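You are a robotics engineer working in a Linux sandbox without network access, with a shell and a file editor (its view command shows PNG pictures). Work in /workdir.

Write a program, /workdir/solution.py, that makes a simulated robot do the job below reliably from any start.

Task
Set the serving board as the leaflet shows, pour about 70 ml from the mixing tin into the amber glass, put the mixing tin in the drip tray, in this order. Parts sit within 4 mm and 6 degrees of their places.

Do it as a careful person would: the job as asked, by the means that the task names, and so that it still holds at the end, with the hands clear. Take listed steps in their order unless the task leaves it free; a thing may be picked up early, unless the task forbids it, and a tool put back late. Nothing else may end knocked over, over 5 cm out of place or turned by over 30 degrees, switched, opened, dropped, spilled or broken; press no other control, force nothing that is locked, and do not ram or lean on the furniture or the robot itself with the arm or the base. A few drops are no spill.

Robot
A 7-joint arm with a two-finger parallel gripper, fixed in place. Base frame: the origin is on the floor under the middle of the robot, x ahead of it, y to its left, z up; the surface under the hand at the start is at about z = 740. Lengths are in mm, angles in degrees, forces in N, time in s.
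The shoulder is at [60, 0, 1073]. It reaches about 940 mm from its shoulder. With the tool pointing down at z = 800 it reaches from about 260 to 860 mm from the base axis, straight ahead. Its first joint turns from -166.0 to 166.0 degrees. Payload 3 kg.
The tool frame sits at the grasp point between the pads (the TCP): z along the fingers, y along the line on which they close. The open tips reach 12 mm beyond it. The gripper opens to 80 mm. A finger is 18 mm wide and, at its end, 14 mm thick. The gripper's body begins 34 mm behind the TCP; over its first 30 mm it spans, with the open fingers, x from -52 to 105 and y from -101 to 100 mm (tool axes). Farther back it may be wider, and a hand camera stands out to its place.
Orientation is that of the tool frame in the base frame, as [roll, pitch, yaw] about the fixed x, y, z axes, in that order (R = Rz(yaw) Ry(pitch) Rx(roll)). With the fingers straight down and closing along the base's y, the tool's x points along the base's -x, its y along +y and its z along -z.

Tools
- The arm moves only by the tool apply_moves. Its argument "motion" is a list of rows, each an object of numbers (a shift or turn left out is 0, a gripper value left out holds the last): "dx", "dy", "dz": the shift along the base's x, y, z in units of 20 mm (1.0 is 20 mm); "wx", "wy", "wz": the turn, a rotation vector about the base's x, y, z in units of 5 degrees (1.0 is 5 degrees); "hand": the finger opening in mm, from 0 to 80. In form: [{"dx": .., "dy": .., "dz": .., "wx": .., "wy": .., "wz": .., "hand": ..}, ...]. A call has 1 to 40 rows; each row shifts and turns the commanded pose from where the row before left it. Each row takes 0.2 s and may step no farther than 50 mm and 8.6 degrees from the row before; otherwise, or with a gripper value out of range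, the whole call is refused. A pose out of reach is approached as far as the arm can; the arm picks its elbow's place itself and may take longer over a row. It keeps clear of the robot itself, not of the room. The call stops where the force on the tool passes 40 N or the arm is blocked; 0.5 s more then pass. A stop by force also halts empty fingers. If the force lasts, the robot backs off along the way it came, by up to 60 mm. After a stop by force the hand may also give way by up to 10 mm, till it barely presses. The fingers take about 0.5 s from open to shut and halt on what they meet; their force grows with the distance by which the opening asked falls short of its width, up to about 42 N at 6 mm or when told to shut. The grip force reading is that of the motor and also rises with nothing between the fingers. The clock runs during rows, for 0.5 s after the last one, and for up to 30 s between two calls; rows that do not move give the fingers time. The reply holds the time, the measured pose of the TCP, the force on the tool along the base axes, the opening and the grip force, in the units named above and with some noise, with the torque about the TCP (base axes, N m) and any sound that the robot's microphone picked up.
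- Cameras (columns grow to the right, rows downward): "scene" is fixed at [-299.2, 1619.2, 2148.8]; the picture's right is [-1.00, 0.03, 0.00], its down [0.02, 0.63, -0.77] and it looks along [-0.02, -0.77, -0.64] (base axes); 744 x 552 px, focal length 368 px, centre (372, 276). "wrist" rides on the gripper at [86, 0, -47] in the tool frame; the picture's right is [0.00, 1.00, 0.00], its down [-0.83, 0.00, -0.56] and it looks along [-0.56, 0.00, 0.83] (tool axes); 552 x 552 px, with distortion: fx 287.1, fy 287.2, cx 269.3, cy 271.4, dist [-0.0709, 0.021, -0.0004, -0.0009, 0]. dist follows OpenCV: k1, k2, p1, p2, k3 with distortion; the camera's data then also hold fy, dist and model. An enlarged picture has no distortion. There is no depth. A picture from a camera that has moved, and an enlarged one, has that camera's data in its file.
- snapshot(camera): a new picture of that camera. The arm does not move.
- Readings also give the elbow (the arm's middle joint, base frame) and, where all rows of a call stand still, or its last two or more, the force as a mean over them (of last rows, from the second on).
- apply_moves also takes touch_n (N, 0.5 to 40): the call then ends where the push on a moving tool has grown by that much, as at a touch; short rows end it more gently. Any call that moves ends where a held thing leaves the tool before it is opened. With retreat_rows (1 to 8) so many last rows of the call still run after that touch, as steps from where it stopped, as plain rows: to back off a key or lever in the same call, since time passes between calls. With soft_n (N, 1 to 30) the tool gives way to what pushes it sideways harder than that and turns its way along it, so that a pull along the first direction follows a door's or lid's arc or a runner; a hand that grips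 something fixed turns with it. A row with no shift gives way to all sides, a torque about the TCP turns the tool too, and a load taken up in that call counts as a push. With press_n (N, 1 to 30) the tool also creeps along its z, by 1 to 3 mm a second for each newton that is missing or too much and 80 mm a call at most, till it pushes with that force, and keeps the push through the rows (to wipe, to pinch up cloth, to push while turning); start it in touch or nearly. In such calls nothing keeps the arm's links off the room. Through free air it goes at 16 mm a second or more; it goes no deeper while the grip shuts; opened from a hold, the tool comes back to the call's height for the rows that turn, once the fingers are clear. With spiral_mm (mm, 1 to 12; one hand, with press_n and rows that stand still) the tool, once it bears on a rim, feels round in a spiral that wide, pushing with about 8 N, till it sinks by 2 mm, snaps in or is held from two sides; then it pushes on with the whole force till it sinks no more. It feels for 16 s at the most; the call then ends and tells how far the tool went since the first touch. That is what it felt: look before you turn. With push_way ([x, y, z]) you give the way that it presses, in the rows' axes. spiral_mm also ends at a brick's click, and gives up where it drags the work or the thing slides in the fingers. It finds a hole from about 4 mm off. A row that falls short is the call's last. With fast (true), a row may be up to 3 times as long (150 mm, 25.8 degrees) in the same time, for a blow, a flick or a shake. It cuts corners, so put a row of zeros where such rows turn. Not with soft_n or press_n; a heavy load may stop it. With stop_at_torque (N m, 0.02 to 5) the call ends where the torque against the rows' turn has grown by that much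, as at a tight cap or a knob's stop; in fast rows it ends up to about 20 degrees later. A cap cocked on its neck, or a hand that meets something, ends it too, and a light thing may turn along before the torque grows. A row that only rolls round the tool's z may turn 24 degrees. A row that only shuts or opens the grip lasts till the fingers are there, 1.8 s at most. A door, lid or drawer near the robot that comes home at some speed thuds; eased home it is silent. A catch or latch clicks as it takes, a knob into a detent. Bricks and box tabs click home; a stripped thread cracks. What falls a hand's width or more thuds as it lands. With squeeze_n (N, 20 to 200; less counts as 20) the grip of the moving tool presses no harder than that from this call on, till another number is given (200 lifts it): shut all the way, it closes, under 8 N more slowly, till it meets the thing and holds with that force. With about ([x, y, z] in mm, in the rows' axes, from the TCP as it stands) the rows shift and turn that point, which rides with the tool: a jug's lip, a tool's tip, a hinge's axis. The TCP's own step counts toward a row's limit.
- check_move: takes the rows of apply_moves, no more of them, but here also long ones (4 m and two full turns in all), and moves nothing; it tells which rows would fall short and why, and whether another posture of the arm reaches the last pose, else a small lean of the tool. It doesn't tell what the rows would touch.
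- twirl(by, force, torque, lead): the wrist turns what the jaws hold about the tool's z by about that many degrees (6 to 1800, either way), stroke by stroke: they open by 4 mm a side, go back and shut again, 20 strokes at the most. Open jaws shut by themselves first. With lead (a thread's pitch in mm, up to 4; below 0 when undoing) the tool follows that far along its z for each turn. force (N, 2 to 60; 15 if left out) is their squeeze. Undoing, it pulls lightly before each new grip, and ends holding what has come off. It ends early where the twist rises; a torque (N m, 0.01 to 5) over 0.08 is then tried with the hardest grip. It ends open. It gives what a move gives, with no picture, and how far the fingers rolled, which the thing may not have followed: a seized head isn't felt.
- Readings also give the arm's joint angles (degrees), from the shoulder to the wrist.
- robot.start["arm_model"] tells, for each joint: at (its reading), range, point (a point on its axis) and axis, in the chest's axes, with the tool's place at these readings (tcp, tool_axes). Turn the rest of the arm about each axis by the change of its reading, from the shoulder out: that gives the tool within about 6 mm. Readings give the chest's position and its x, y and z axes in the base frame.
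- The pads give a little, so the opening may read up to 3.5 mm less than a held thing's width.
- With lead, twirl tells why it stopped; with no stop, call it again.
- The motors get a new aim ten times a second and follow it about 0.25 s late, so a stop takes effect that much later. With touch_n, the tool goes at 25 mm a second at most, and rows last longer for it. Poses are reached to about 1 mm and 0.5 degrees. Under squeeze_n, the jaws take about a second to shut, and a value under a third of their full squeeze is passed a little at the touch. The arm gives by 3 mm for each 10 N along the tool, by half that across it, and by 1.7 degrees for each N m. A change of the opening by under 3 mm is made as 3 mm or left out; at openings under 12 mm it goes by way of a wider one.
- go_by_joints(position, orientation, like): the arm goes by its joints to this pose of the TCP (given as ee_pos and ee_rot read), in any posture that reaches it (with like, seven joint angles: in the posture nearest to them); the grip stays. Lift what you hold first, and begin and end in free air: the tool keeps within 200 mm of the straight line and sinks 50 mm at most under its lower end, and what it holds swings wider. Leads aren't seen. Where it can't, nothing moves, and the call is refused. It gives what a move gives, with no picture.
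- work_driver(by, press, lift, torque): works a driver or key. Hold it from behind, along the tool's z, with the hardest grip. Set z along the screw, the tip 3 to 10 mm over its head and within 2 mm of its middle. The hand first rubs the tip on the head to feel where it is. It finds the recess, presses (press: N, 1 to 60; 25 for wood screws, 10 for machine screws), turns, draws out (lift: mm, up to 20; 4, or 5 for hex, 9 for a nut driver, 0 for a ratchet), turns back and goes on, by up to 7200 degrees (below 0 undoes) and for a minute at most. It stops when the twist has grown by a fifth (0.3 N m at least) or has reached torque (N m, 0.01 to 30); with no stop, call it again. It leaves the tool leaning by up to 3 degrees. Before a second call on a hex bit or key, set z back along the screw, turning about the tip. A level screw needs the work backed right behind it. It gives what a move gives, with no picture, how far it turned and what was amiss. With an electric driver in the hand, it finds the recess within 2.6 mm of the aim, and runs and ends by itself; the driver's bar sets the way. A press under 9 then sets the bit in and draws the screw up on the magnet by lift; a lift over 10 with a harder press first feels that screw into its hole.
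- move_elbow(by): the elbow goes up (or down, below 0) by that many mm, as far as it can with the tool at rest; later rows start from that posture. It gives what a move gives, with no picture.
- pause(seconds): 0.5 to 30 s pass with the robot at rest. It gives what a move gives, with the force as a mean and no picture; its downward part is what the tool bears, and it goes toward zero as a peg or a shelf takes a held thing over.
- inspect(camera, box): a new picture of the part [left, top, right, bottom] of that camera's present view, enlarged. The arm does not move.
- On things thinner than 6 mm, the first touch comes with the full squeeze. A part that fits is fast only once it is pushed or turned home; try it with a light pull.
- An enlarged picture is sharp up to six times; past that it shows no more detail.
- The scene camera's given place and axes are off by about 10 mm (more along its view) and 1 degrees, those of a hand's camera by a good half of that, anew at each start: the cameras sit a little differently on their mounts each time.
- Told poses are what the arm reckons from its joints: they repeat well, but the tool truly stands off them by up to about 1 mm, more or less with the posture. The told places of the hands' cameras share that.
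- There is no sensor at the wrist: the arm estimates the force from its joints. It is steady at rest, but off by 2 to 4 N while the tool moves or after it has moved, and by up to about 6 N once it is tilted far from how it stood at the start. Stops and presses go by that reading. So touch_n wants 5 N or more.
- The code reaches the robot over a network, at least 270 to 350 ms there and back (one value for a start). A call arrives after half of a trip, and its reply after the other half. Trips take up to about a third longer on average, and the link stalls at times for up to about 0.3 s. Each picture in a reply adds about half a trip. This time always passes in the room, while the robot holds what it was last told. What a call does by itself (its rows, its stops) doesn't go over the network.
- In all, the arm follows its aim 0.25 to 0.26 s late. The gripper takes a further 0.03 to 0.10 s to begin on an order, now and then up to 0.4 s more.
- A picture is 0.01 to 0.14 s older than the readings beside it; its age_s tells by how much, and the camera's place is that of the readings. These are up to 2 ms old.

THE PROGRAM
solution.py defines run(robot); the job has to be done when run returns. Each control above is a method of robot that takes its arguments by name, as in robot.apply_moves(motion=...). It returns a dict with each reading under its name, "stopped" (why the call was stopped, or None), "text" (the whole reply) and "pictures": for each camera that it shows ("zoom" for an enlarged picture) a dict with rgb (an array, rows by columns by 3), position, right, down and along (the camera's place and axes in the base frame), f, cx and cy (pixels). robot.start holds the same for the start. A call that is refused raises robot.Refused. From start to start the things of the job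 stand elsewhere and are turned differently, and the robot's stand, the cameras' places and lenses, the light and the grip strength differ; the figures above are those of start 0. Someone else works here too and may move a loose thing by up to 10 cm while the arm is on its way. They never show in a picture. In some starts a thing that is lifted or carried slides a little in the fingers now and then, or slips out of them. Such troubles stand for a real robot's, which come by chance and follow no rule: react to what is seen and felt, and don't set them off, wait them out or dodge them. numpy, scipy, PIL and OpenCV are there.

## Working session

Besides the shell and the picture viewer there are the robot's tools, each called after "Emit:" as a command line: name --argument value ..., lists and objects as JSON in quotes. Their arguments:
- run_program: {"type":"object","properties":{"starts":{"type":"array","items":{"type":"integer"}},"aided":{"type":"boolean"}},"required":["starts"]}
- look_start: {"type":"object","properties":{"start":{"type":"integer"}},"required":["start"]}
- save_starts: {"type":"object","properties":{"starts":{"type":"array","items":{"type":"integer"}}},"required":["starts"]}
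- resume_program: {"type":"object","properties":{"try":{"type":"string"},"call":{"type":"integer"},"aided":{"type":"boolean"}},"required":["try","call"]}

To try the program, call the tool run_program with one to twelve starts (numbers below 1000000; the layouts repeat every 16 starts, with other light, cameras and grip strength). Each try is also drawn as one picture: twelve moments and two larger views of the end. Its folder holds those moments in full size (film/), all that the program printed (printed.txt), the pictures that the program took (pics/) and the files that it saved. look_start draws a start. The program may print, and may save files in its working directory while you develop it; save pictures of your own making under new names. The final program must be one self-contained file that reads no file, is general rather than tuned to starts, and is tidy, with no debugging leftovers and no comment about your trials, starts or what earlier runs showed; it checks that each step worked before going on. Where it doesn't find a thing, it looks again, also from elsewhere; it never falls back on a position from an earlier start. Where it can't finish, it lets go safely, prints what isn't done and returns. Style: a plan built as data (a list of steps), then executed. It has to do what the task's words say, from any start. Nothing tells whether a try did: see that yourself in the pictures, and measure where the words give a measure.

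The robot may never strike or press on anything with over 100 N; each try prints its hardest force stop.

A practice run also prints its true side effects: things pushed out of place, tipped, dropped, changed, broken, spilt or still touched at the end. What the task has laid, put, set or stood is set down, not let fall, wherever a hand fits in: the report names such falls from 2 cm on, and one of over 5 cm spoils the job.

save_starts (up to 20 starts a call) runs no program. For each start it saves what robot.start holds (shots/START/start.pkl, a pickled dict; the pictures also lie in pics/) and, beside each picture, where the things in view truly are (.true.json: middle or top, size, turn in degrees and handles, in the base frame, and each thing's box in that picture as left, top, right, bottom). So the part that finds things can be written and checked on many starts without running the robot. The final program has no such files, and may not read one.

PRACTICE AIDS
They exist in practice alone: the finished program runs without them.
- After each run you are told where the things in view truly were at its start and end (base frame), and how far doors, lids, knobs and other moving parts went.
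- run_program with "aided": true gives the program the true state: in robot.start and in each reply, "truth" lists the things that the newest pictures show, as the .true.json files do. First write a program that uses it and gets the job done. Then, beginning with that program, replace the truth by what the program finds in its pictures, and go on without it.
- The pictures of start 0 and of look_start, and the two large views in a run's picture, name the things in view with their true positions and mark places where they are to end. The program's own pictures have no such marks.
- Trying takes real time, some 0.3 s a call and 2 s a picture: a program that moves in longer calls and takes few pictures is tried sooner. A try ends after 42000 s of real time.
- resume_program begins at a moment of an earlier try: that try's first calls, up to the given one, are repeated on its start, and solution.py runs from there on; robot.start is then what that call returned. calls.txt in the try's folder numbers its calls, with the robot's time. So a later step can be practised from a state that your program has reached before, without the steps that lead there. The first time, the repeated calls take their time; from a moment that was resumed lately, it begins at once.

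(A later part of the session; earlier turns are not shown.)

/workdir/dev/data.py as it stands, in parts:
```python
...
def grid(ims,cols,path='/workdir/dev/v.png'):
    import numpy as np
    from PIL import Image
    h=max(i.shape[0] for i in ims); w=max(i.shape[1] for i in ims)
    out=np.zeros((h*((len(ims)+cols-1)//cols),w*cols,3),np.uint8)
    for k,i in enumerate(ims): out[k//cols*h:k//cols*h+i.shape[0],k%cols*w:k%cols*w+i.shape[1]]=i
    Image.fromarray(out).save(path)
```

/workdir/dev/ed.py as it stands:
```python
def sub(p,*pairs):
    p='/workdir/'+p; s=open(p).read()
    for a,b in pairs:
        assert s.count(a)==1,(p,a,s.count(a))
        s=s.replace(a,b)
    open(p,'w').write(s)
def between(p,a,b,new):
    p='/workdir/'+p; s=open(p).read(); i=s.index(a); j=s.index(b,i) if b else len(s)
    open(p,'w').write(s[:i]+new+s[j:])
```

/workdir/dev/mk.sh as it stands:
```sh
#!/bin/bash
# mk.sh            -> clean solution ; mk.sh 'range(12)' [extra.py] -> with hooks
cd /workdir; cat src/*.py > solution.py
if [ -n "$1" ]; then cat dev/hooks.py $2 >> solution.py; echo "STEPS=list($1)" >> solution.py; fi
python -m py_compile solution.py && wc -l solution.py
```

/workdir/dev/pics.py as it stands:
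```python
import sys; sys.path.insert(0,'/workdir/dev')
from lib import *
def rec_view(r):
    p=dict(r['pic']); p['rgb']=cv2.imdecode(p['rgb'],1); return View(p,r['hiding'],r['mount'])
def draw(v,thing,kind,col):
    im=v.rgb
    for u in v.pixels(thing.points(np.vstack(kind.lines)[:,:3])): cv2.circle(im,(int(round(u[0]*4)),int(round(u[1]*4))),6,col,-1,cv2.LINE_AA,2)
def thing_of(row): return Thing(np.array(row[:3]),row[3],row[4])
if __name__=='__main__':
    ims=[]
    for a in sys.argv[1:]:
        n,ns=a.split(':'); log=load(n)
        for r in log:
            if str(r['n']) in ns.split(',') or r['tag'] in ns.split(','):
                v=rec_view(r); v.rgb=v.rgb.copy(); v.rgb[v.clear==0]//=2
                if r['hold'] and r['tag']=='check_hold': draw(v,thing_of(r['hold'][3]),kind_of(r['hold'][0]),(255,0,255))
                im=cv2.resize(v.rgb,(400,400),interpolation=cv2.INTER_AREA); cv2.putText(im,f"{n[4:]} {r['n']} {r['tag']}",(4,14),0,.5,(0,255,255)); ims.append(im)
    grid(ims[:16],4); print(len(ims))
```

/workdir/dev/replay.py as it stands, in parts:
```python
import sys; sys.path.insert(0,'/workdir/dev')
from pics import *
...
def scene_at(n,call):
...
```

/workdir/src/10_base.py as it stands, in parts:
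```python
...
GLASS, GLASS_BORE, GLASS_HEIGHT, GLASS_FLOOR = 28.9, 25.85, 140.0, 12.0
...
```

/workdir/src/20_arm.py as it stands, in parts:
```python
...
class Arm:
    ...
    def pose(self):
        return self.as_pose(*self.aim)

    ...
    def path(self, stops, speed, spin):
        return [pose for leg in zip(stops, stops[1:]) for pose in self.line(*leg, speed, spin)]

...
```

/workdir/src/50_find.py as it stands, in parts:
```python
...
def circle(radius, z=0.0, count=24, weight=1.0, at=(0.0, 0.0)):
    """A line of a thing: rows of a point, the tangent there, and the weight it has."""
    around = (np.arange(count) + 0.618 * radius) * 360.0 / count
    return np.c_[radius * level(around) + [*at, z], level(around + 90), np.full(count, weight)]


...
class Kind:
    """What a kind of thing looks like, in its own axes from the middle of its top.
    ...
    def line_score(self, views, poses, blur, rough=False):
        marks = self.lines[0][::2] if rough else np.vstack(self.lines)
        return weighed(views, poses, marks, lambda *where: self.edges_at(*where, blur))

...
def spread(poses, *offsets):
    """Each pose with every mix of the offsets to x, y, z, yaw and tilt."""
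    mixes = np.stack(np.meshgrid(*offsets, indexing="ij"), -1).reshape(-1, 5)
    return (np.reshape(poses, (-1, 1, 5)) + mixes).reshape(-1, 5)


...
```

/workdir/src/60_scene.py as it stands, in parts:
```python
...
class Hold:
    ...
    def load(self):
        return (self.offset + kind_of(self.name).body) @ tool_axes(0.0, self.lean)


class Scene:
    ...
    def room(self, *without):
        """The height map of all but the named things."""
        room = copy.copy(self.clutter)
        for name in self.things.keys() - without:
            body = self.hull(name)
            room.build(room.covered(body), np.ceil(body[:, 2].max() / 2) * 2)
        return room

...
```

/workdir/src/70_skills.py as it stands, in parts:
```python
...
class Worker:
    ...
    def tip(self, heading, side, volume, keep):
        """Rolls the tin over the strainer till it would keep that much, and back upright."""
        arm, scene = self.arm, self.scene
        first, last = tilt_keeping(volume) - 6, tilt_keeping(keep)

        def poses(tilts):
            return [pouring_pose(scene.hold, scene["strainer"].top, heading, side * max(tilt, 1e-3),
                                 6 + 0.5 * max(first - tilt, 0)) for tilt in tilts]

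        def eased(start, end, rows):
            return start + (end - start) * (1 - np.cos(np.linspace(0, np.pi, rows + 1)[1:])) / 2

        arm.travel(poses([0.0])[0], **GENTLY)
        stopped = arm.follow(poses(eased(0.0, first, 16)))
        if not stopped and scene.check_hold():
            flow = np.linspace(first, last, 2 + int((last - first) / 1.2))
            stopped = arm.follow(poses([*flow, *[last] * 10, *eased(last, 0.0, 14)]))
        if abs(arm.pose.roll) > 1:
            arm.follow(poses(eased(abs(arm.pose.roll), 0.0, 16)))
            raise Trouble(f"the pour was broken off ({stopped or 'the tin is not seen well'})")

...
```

```bash
cd /workdir
cat > /tmp/e.py <<'E'
import sys; sys.path.insert(0,'/workdir/dev')
from ed import *
sub('src/70_skills.py',("eased(last, 0.0, 14)","eased(last, 0.0, 19)"),("eased(abs(arm.pose.roll), 0.0, 16)","eased(abs(arm.pose.roll), 0.0, 19)"))
E
python /tmp/e.py && dev/mk.sh '[1,15,16,17]'
```

```text
1690 solution.py
```

Emit:
run_program --starts '[0,3,5]' --aided true

```text
start 0: the program ran to its end; ended at 395 s after 179 calls; force stops 0; side effects: none; picture: runs/016_start0/film.png
truly, at the start (base frame, mm): serving board middle [634.0, 179.0, 752.0], turned -86.0 degrees; amber glass middle [755.0, 392.0, 810.0], turned -177.0 degrees; soda glass middle [752.0, 201.0, 810.0], turned -73.0 degrees; ice block middle [478.0, 461.0, 758.0], turned -104.0 degrees; ice block middle [463.0, 403.0, 758.0], turned -104.0 degrees; ice block middle [536.0, 447.0, 758.0], turned -104.0 degrees; ice block middle [522.0, 389.0, 758.0], turned -104.0 degrees; ice block middle [594.0, 433.0, 758.0], turned -104.0 degrees; ice block middle [580.0, 374.0, 758.0], turned -104.0 degrees; cone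 strainer middle [482.0, -71.0, 758.0], turned 7.0 degrees; garnish lime middle [449.0, 139.0, 752.0], turned 168.0 degrees; mixing tin middle [564.0, -85.0, 803.0], turned 4.0 degrees; serve drips top [797.0, 37.0, 744.0], turned 173.0 degrees
truly, at the end (base frame, mm): serving board middle [634.0, 179.0, 752.0], turned -86.0 degrees; amber glass middle [645.0, 159.0, 822.0], turned -84.0 degrees; soda glass middle [752.0, 201.0, 810.0], turned -73.0 degrees; ice block middle [478.0, 461.0, 758.0], turned -104.0 degrees; ice block middle [463.0, 403.0, 758.0], turned -104.0 degrees; ice block middle [536.0, 447.0, 758.0], turned -104.0 degrees; ice block middle [522.0, 389.0, 758.0], turned -104.0 degrees; ice block middle [594.0, 433.0, 758.0], turned -104.0 degrees; ice block middle [580.0, 374.0, 758.0], turned -104.0 degrees; cone strainer middle [645.0, 159.0, 884.0], turned -153.0 degrees; garnish lime middle [449.0, 139.0, 752.0], turned 168.0 degrees; mixing tin middle [799.0, 35.0, 807.0], turned 167.0 degrees; serve drips top [797.0, 37.0, 744.0], turned 173.0 degrees; strainer rest middle [472.0, -7.0, 760.0], turned -67.0 degrees; bitters box middle [595.0, -155.0, 756.0], turned -90.0 degrees; shipping label middle [728.0, -200.0, 815.0], turned -90.0 degrees
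[243|113] hold True [ 4.  0. 55.] 75.0 op 51.7 42.3 top [445.1 279.9 910.6]  err [ 0.1 -0.1  1.1] yaw -13 tilt 0
   [246|115] hold True [ 4.  0. 55.] 75.0 op 51.7 42.0 top [445.1 279.8 910.3]  err [ 0.1 -0.2  0.8] yaw -13 tilt 0
   [246|116] volume 103.7
   [246|116] tip turn -70 -1 68.2 81.2
   [259|120] hold True [ 4.  0. 55.] 75.0 op 51.7 41.7 top [ 626.7  145.9 1015.4]  err [0.5 1.1 0.2] yaw -27 tilt 62
   [273|124] hold True [ 4.  0. 55.] 75.0 op 51.7 41.2 top [ 614.2  137.9 1069. ]  err [ 0.2 -0.1  0.5] yaw -13 tilt 0
   [273|125] volume 40.4
   [273|125] tip turn -70 -1 78.3 82.5
   [282|129] hold True [ 4.  0. 55.] 75.0 op 51.7 41.7 top [ 629.8  148.8 1015.8]  err [ 1.3  1.5 -0.5] yaw -38 tilt 73
   [293|132] hold True [ 4.  0. 55.] 75.0 op 51.7 42.1 top [ 614.2  137.3 1073.7]  err [0.2 0.3 1.2] yaw -13 tilt 0
   [293|133] volume 31.7
Poured 72 ml.
Done: 70 ml in the amber glass.
   [308|136] stopped: in row 17: the force on the tool changed by as much  [-0.4, -0.8, 6.0] [443.4, 283.4, 810.9]
   [308|136] release [444.8 279.5 865.9]  err [-0.2 -0.5  0.4] yaw -13 tilt 0 j [57. 43. -1.]
   [313|138] take mixing tin [ 0.   0.  18.6] lean 10 turn -180
   [322|143] examine mixing tin 1.27 [445. 279. 865.   0.   0.]  err [ 0.  -1.  -0.5] yaw -34 tilt 0
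   [324|145] confirm mixing tin 1.22 [444.7 279.2 865.    0.    0. ]  err [-0.3 -0.8 -0.5] yaw -34 tilt 0
   [334|152] hold True [ 0.   0.  18.6] 10.0 op 54.7 42.2 top [445.3 279.  909.4]  err [ 0.3 -1.  -0.1] yaw 2 tilt 0
   [349|157] hold True [ 0.   0.  18.6] 10.0 op 54.7 42.1 top [ 797.5   37.5 1028.9]  err [-0.5  0.5  0.4] yaw 2 tilt 1
   [349|158] confirm drip tray 1.32 [798.4  36.7 752.   -7.    0. ]  err [ 1.4 -0.3  0. ] yaw -0 tilt 0
   [359|162] stopped: in row 14: the force on the tool changed by as much  [-1.2, -0.8, 0.7] [799.3, 36.2, 850.8]
   [359|162] release [799.3  36.3 869.4]  err [ 0.3  0.3 -0.1] yaw 2 tilt 1 j [10. 45. -8.]
   [365|166] confirm drip tray 1.32 [797.5  36.5 752.   -6.9   0. ]  err [ 0.5 -0.5  0. ] yaw 0 tilt 0
   [365|167] confirm mixing tin 1.10 [799.   34.3 873.5 -11.1   0. ]  err [ 0.  -0.7  4. ] yaw 2 tilt 0
   [365|167] confirm mixing tin 1.08 [799.3  34.6 869.  -11.1   0. ]  err [ 0.3 -0.4 -0.5] yaw 2 tilt 0
Done: the mixing tin in the drip tray.
   [381|172] joints [  3.  -7.  29. 132. -20.  48.  80.] [ 31.  -6.   2. 132. -24.  50.  83.] [ 0.4 -0.   0. ]
   [391|176] joints [ 48. -10. -50. 132.  15.  47. -76.] [ -0.  -6.  -2. 132.  24.  49. -83.] [-0.4  0.4 -0.1]

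start 3: the program ran to its end; ended at 373 s after 186 calls; force stops 0; side effects: none; picture: runs/016_start3/film.png
truly, at the start (base frame, mm): serving board middle [349.0, 604.0, 752.0], turned -44.0 degrees; amber glass middle [336.0, 462.0, 810.0], turned -72.0 degrees; soda glass middle [301.0, 833.0, 810.0], turned -91.0 degrees; ice block middle [93.0, 694.0, 758.0], turned -39.0 degrees; ice block middle [140.0, 656.0, 758.0], turned -39.0 degrees; ice block middle [131.0, 741.0, 758.0], turned -39.0 degrees; ice block middle [178.0, 703.0, 758.0], turned -39.0 degrees; ice block middle [168.0, 787.0, 758.0], turned -39.0 degrees; ice block middle [215.0, 750.0, 758.0], turned -39.0 degrees; cone strainer middle [211.0, 588.0, 762.0], turned 72.0 degrees; garnish lime middle [542.0, 471.0, 752.0], turned -154.0 degrees; mixing tin middle [461.0, 785.0, 803.0], turned -14.0 degrees; serve drips top [565.0, 628.0, 744.0], turned -66.0 degrees
truly, at the end (base frame, mm): serving board middle [349.0, 604.0, 752.0], turned -44.0 degrees; amber glass middle [371.0, 598.0, 822.0], turned -71.0 degrees; soda glass middle [301.0, 833.0, 810.0], turned -91.0 degrees; ice block middle [93.0, 694.0, 758.0], turned -39.0 degrees; ice block middle [140.0, 656.0, 758.0], turned -39.0 degrees; ice block middle [131.0, 741.0, 758.0], turned -39.0 degrees; ice block middle [178.0, 703.0, 758.0], turned -39.0 degrees; ice block middle [168.0, 787.0, 758.0], turned -39.0 degrees; ice block middle [215.0, 750.0, 758.0], turned -39.0 degrees; cone strainer middle [371.0, 598.0, 884.0], turned 103.0 degrees; garnish lime middle [542.0, 471.0, 752.0], turned -154.0 degrees; mixing tin middle [258.0, 535.0, 803.0], turned -48.0 degrees; serve drips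 top [565.0, 628.0, 744.0], turned -66.0 degrees; strainer rest middle [417.0, 417.0, 760.0], turned -45.0 degrees; whiskey stones box middle [523.0, 304.0, 753.0], turned -45.0 degrees; bitters box middle [601.0, 382.0, 756.0], turned -45.0 degrees
36.2 908.7]  err [-1.8  1.2 -0.8] yaw 23 tilt 0
   [236|116] hold True [ 4.  0. 55.] 75.0 op 52.1 37.1 top [257.3 536.2 908.9]  err [-1.7  1.2 -0.6] yaw 23 tilt 0
   [236|117] volume 108.5
   [236|117] tip turn -40 -1 67.4 80.3
   [251|121] hold True [ 4.  0. 55.] 75.0 op 52.1 37.2 top [ 380.3  577.7 1013.9]  err [-2.6  0.3  0.7] yaw 15 tilt 61
   [265|125] hold True [ 4.  0. 55.] 75.0 op 52.1 36.5 top [ 385.5  563.9 1067.2]  err [-3.5 -0.1 -0.3] yaw 26 tilt 1
   [265|126] volume 50.2
   [265|126] tip turn -40 -1 76.7 82.6
   [274|130] hold True [ 4.  0. 55.] 75.0 op 52.1 36.6 top [ 378.7  581.6 1015.9]  err [-2.4  0.4  0.8] yaw 11 tilt 70
   [285|133] hold True [ 5.   0.  55.8] 79.5 op 51.8 36.2 top [ 391.3  566.6 1072.3]  err [-1.1  1.6 -0. ] yaw 29 tilt 6
Trouble with 70 ml in the amber glass: the level in the tin cannot be seen.
   [292|138] hold True [ 5.   0.  55.8] 79.5 op 51.8 36.3 top [ 391.1  565.8 1104.8]  err [-1.4  1.4 -0.5] yaw 23 tilt 5
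Trouble with 70 ml in the amber glass: the level in the tin cannot be seen.
   [298|143] hold True [ 5.   0.  55.8] 79.5 op 51.8 36.1 top [ 391.1  565.8 1104.8]  err [-1.4  1.4 -0.5] yaw 23 tilt 5
Trouble with 70 ml in the amber glass: the level in the tin cannot be seen.
   [304|148] hold True [ 5.   0.  55.8] 79.5 op 51.8 36.5 top [ 391.1  565.8 1104.8]  err [-1.4  1.4 -0.5] yaw 23 tilt 5
Trouble with 70 ml in the amber glass: the level in the tin cannot be seen.
   [310|153] hold True [ 5.   0.  55.8] 79.5 op 51.8 36.4 top [ 391.1  565.8 1104.8]  err [-1.4  1.4 -0.5] yaw 23 tilt 5
Trouble with 70 ml in the amber glass: the level in the tin cannot be seen.
   [316|158] hold True [ 5.   0.  55.8] 79.5 op 51.8 35.8 top [ 391.1  565.7 1104.8]  err [-1.4  1.3 -0.5] yaw 23 tilt 5
Trouble with 70 ml in the amber glass: the level in the tin cannot be seen.
   [322|163] hold True [ 5.   0.  55.8] 79.5 op 51.8 36.1 top [ 391.1  565.8 1104.8]  err [-1.4  1.4 -0.5] yaw 23 tilt 5
Trouble with 70 ml in the amber glass: the level in the tin cannot be seen.
   [328|168] hold True [ 5.   0.  55.8] 79.5 op 51.8 35.5 top [ 391.1  565.8 1104.8]  err [-1.4  1.4 -0.5] yaw 23 tilt 5
Trouble with 70 ml in the amber glass: the level in the tin cannot be seen.
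   [345|174] stopped: in row 17: the force on the tool changed by as much  [0.5, 1.7, -0.8] [253.7, 538.0, 809.3]
   [345|174] release [258.1 536.1 865.1]  err [-0.9  1.1 -0.4] yaw 28 tilt 1 j [96. 51. -8.]
Not done: 70 ml in the amber glass; the mixing tin in the drip tray.

start 5: the program ran to its end; ended at 391 s after 182 calls; force stops 0; side effects: none; picture: runs/016_start5/film.png
truly, at the start (base frame, mm): serving board middle [263.0, 641.0, 752.0], turned -42.0 degrees; amber glass middle [361.0, 737.0, 810.0], turned 19.0 degrees; soda glass middle [181.0, 568.0, 810.0], turned 33.0 degrees; ice block middle [21.0, 766.0, 758.0], turned -51.0 degrees; ice block middle [59.0, 719.0, 758.0], turned -51.0 degrees; ice block middle [68.0, 803.0, 758.0], turned -51.0 degrees; ice block middle [106.0, 757.0, 758.0], turned -51.0 degrees; ice block middle [115.0, 841.0, 758.0], turned -51.0 degrees; ice block middle [152.0, 794.0, 758.0], turned -51.0 degrees; cone strainer middle [449.0, 425.0, 762.0], turned -78.0 degrees; garnish lime middle [257.0, 479.0, 752.0], turned -52.0 degrees; mixing tin middle [440.0, 550.0, 803.0], turned 73.0 degrees; serve drips top [519.0, 648.0, 744.0], turned -45.0 degrees
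truly, at the end (base frame, mm): serving board middle [263.0, 641.0, 752.0], turned -42.0 degrees; amber glass middle [284.0, 635.0, 822.0], turned 157.0 degrees; soda glass middle [181.0, 568.0, 810.0], turned 33.0 degrees; ice block middle [21.0, 766.0, 758.0], turned -51.0 degrees; ice block middle [59.0, 719.0, 758.0], turned -51.0 degrees; ice block middle [68.0, 803.0, 758.0], turned -51.0 degrees; ice block middle [106.0, 757.0, 758.0], turned -51.0 degrees; ice block middle [115.0, 841.0, 758.0], turned -51.0 degrees; ice block middle [152.0, 794.0, 758.0], turned -51.0 degrees; cone strainer middle [284.0, 635.0, 884.0], turned -46.0 degrees; garnish lime middle [257.0, 479.0, 752.0], turned -52.0 degrees; mixing tin middle [519.0, 650.0, 807.0], turned -77.0 degrees; serve drips top [519.0, 648.0, 744.0], turned -45.0 degrees; strainer rest middle [346.0, 417.0, 760.0], turned -45.0 degrees; bitters box middle [530.0, 382.0, 756.0], turned -45.0 degrees; whiskey stones box middle [452.0, 304.0, 753.0], turned -45.0 degrees
8] confirm mixing tin 1.28 [528.9 501.3 865.    0.    0. ]  err [-1.1  1.3 -0.5] yaw -43 tilt 0
   [225|114] hold True [ 4.  0. 55.] 75.0 op 52.2 26.2 top [529.5 501.2 910.4]  err [-0.5  0.2  0.9] yaw -40 tilt 0
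   [227|116] hold True [ 4.  0. 55.] 75.0 op 52.2 26.4 top [529.4 501.3 910.3]  err [-0.6  0.3  0.8] yaw -40 tilt 0
   [227|117] volume 100.7
   [227|117] tip turn -90 1 68.7 81.8
   [241|121] hold True [ 4.  0. 55.] 75.0 op 52.2 26.2 top [ 290.9  656.1 1015.5]  err [-0.8 -0.6 -0.5] yaw -21 tilt 62
   [255|125] hold True [ 4.  0. 55.] 75.0 op 52.2 26.0 top [ 296.5  670.5 1069.1]  err [-0.5  0.5  0.6] yaw -41 tilt 1
   [255|126] volume 38.6
   [255|126] tip turn -90 1 78.6 83.5
   [263|130] hold True [ 4.  0. 55.] 75.0 op 52.2 26.1 top [ 289.7  651.1 1016. ]  err [-0.8 -0.6  0.1] yaw -15 tilt 72
   [275|133] hold True [ 4.  0. 55.] 75.0 op 52.2 25.6 top [ 296.5  670.3 1073.9]  err [-0.5  0.3  0.4] yaw -41 tilt 1
   [275|134] volume 30.5
Poured 70 ml.
Done: 70 ml in the amber glass.
   [291|137] stopped: in row 17: the force on the tool changed by as much  [0.8, -1.2, -1.2] [526.0, 500.5, 810.8]
   [291|137] release [530.1 500.8 865.8]  err [0.1 0.8 0.3] yaw -41 tilt 1 j [62. 45. -6.]
   [295|139] take mixing tin [ 0.   0.  17.6] lean 20 turn 105
   [311|145] examine mixing tin 1.33 [529.6 500.2 865.    0.    0. ]  err [-0.4  1.2 -0.5] yaw -43 tilt 0
   [315|149] confirm mixing tin 1.28 [529.7 500.  865.    0.    0. ]  err [-0.3  1.  -0.5] yaw -43 tilt 0
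   [325|156] hold True [ 0.   0.  17.6] 20.0 op 55.0 26.1 top [529.3 500.7 909.8]  err [-0.7  0.7 -0.7] yaw 19 tilt 1
   [351|162] hold True [ 0.   0.  17.6] 20.0 op 55.0 25.5 top [ 517.7  649.9 1028.6]  err [-0.3 -0.1 -0.9] yaw 19 tilt 1
   [351|163] confirm drip tray 1.29 [518.6 649.1 752.   44.5   0. ]  err [-0.4  1.1  0. ] yaw -0 tilt 0
   [359|166] stopped: in row 14: the force on the tool changed by as much  [1.9, -0.7, -0.4] [518.7, 649.1, 850.9]
   [359|166] release [518.7 649.2 868.5]  err [-0.3  0.2 -1. ] yaw 19 tilt 1 j [54. 52.  2.]
   [365|170] confirm drip tray 1.32 [518.6 648.7 752.   44.5   0. ]  err [-0.4  0.7  0. ] yaw -0 tilt 0
   [365|171] confirm mixing tin 1.00 [517.8 650.5 871.4  32.4   0. ]  err [-1.2  0.5  1.9] yaw 19 tilt 0
   [365|171] confirm mixing tin 0.98 [517.8 650.7 869.   32.4   0. ]  err [-1.2  0.7 -0.5] yaw 19 tilt 0
Done: the mixing tin in the drip tray.
   [380|176] joints [ 61.   4.  26. 119. -26.  52.  82.] [ 73.   4.  13. 119. -25.  51.  81.] [ 0.1 -0.2 -0.3]
```

```bash
cd /workdir; python dev/pics.py 016_start0:volume_in_tin,"glass side" 016_start3:117,126,134 016_start5:117,126,134 ; cat dev/meas2.py
```

```text
12
import sys; sys.path.insert(0,'dev')
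from meas import *
l6=pickle.load(open('runs/006_start1/log.pkl','rb')); l7=pickle.load(open('runs/007_start1/log.pkl','rb'))
X=calib([View(r['pictures']['wrist']) for r in l6 if r['tag']=='survey'])
def W(r):
    v=View(list(r['pictures'].values())[0]); v.set(X); return v
def vol(h): r=22.9+4*h/123; return np.pi/3*h*(r*r+r*22.9+22.9**2)/1000
def lev(v,c,arc):
    c,r,e=fit([v],c,27.5,3,-1); print('rim',c,r,e)
    c=v.c+(c-v.c)*27.96/r
    ang=np.radians(np.arange(*arc,4.)); ds=np.arange(30,125,.1)
    P=c+(26.9-4*ds/123)[None,:,None]*np.stack([np.cos(ang),np.sin(ang),0*ang],-1)[:,None]-ds[None,:,None]*[0,0,1]
    uv=v.proj(P).astype(np.float32); p=cv2.remap(v.rgb,uv[...,0],uv[...,1],cv2.INTER_LINEAR).astype(float)
    y=np.log((p[...,0]+p[...,1])/2+8)-np.log(p[...,2]+8); d=ds[gaussian_filter1d(y,8,axis=1,order=1).argmax(1)]
    print(c,np.percentile(d,[10,50,90]),vol(123-np.median(d)))
lev(W(l6[68]),[161,459,865],(0,360)); lev(W(l6[69]),[161,459,865],(120,240)); lev(W(l6[70]),[161,459,865],(120,240))
for i,h in((1,0),(16,45)): lev(W(l7[i]),np.array(l7[i]['ee_pos'])+[0,0,10],(h+130,h+230))
G=np.array([314,487,0.]); ims=[]
for i in (18,19,20):
    v=W(l7[i]); a=np.arctan2(*(v.c-G)[1::-1])+np.radians(np.arange(-70,70,.4)); z=np.arange(860,745,-.2)
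    P=G+26.5*np.stack([np.cos(a),np.sin(a),0*a],-1)[None]+z[:,None,None]*[0,0,1]
    uv=v.proj(P).astype(np.float32); im=cv2.remap(v.rgb,uv[...,0],uv[...,1],cv2.INTER_CUBIC); im[::50,::4]=255; ims.append(im)
Image.fromarray(np.hstack(ims)).save('dev/v.png')
def held(th):
    z=np.linspace(0,123,600); r=22.9+4*z/123; t=np.radians(th)
    x0=np.clip((26.9-(123-z)/np.tan(t))/r,-1,1)
    return (r*r*(np.arccos(x0)-x0*np.sqrt(1-x0*x0))).mean()*123/1000
print([(th,round(held(th),1)) for th in (60,64,66,68,70,73,76,77,78,79,80,82,84)])
```

View /workdir/dev/v.png

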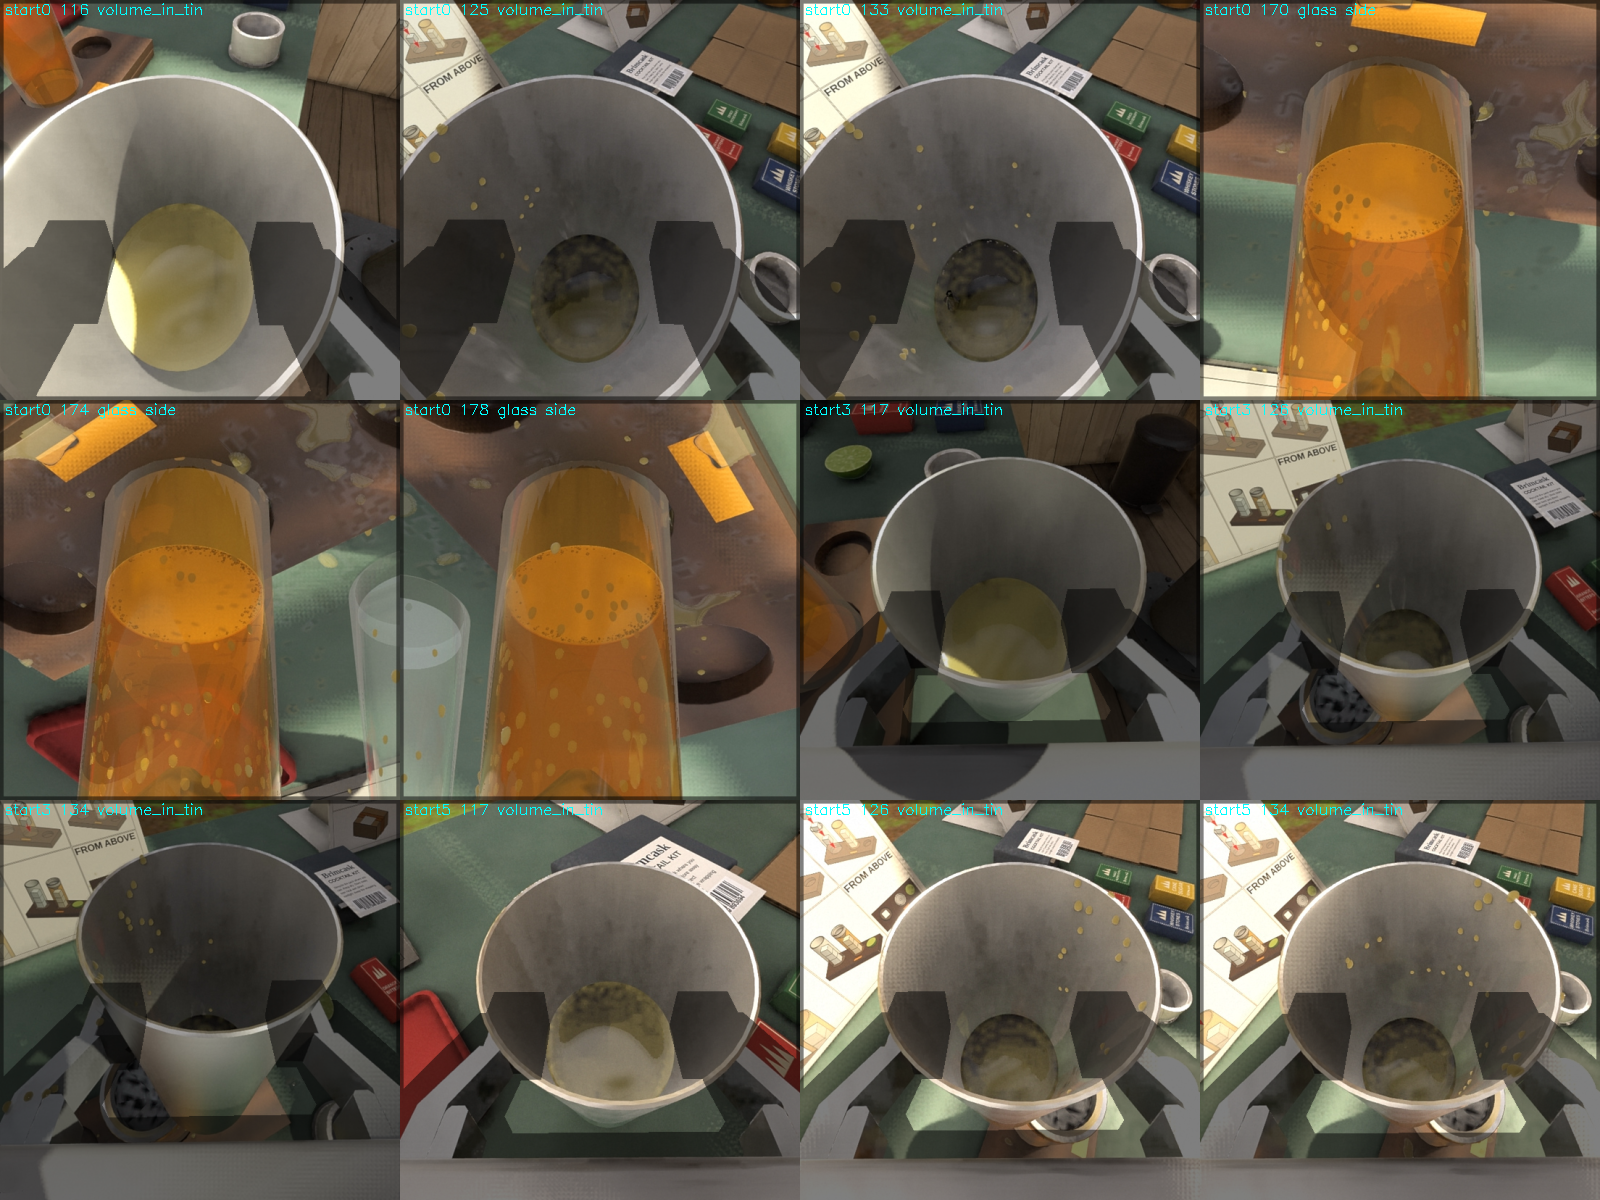

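```bash
cd /workdir && cat > dev/glassvol.py <<'E'
import sys; sys.path.insert(0,'/workdir/dev')
from pics import *
def level_in(v,G):
    zs=np.arange(766,870,.2); P=np.c_[np.tile(G[:2],(len(zs),1)),zs,np.zeros((len(zs),2))]
    P=spread(P,[-1,-.5,0,.5,1],[-1,-.5,0,.5,1],0,0,0)
    k=Kind(1,None,(circle(GLASS_BORE,count=60),),None,None); sc=k.line_score([v],P,.4); prof=sc.reshape(len(zs),-1).max(1)
    return zs,prof
def measure(n):
    out=[]
    for r in load(n):
        if r['tag']=='glass side':
            v=rec_view(r); G=r['things']['amber glass'][:3]; zs,p=level_in(v,G)
            out.append((round(zs[p.argmax()],1),round(p.max(),2),round(np.pi*GLASS_BORE**2*(zs[p.argmax()]-764)/1000,1)))
    return out
if __name__=='__main__':
    for n in sys.argv[1:]: print(n,[tuple(map(float,x)) for x in measure(n)])
E
python dev/glassvol.py 016_start0 016_start3 016_start5; python - <<'E'
import sys; sys.path.insert(0,'/workdir/dev')
from pics import *
ims=[]
for n in ['016_start0','016_start5']:
    L=load(n)
    for r in L:
        if r['tag']=='glass side' and len([1 for _ in ims])%3!=2 or (r['tag']=='check_hold' and r['hold'][3][4]>50 and len(ims)%3==0 and 0): pass
    g=[r for r in L if r['tag']=='glass side']; h=[r for r in L if r['tag']=='check_hold' and r['hold'][3][4]>50]
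    ims+=[rec_view(r).rgb for r in (h[0],h[-1],g[0])]
grid(ims,3)
E
```

```text
016_start0 [(797.6, 0.800000011920929, 70.5), (798.2, 0.7200000286102295, 71.8), (797.6, 0.7900000214576721, 70.5)]
016_start3 [(797.0, 0.7099999785423279, 69.3), (798.0, 0.7200000286102295, 71.4), (797.8, 0.800000011920929, 71.0)]
016_start5 [(797.0, 0.7300000190734863, 69.3), (797.8, 0.46000000834465027, 71.0), (797.2, 0.7400000095367432, 69.7)]
```

View /workdir/dev/v.png

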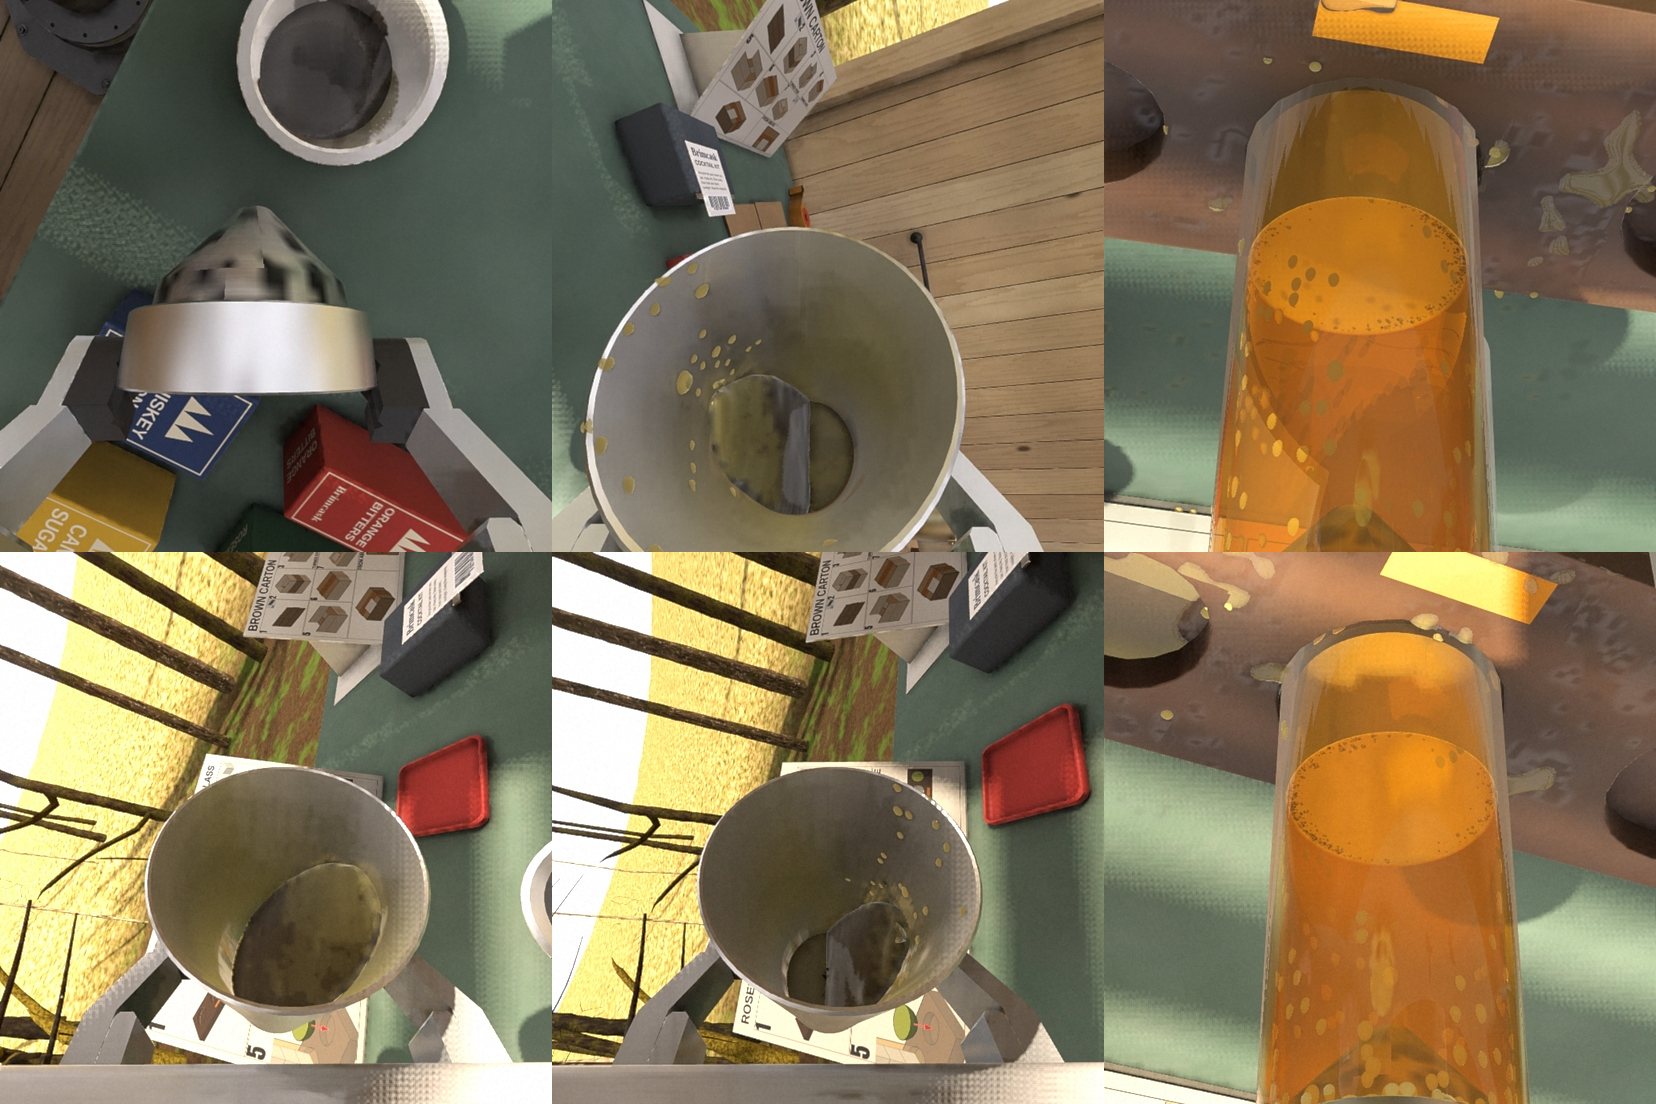

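```bash
cd /workdir && ls runs/016_start0/film runs/016_start0/pics | head -80 | tr '\n' ' '; python - <<'E'
import sys; sys.path.insert(0,'/workdir/dev')
from pics import *
ims=[]
for n in ['016_start0','016_start5','016_start3']:
    L=load(n); g=[r for r in L if r['tag']=='glass side']
    ims+=[rec_view(r).rgb for r in g[1:3]]
grid(ims,3)
E
```

```text
runs/016_start0/film: 00_0s.png 01_21s.png 02_40s.png 03_72s.png 04_98s.png 05_116s.png 06_159s.png 07_195s.png 08_234s.png 09_291s.png 10_347s.png 11_395s.png  runs/016_start0/pics: 000_scene.json 000_scene.png 000_wrist.json 000_wrist.png 003_wrist.json 003_wrist.png 006_wrist.json 006_wrist.png 010_wrist.json 010_wrist.png 013_wrist.json 013_wrist.png 015_wrist.json 015_wrist.png 019_wrist.json 019_wrist.png 021_wrist.json 021_wrist.png 024_wrist.json 024_wrist.png 027_wrist.json 027_wrist.png 030_wrist.json 030_wrist.png 035_zoom.json 035_zoom.png 038_zoom.json 038_zoom.png 044_zoom.json 044_zoom.png 049_wrist.json 049_wrist.png 051_zoom.json 051_zoom.png 052_zoom.json 052_zoom.png 064_zoom.json 064_zoom.png 065_zoom.json 065_zoom.png 070_wrist.json 070_wrist.png 072_zoom.json 072_zoom.png 074_zoom.json 074_zoom.png 080_zoom.json 080_zoom.png 092_wrist.json 092_wrist.png 094_zoom.json 094_zoom.png 099_zoom.json 099_zoom.png 104_zoom.json 104_zoom.png 108_wrist.json 108_wrist.png 110_zoom.json 110_zoom.png 111_zoom.json 111_zoom.png 120_zoom.json 120_zoom.png 125_wrist.json 
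```

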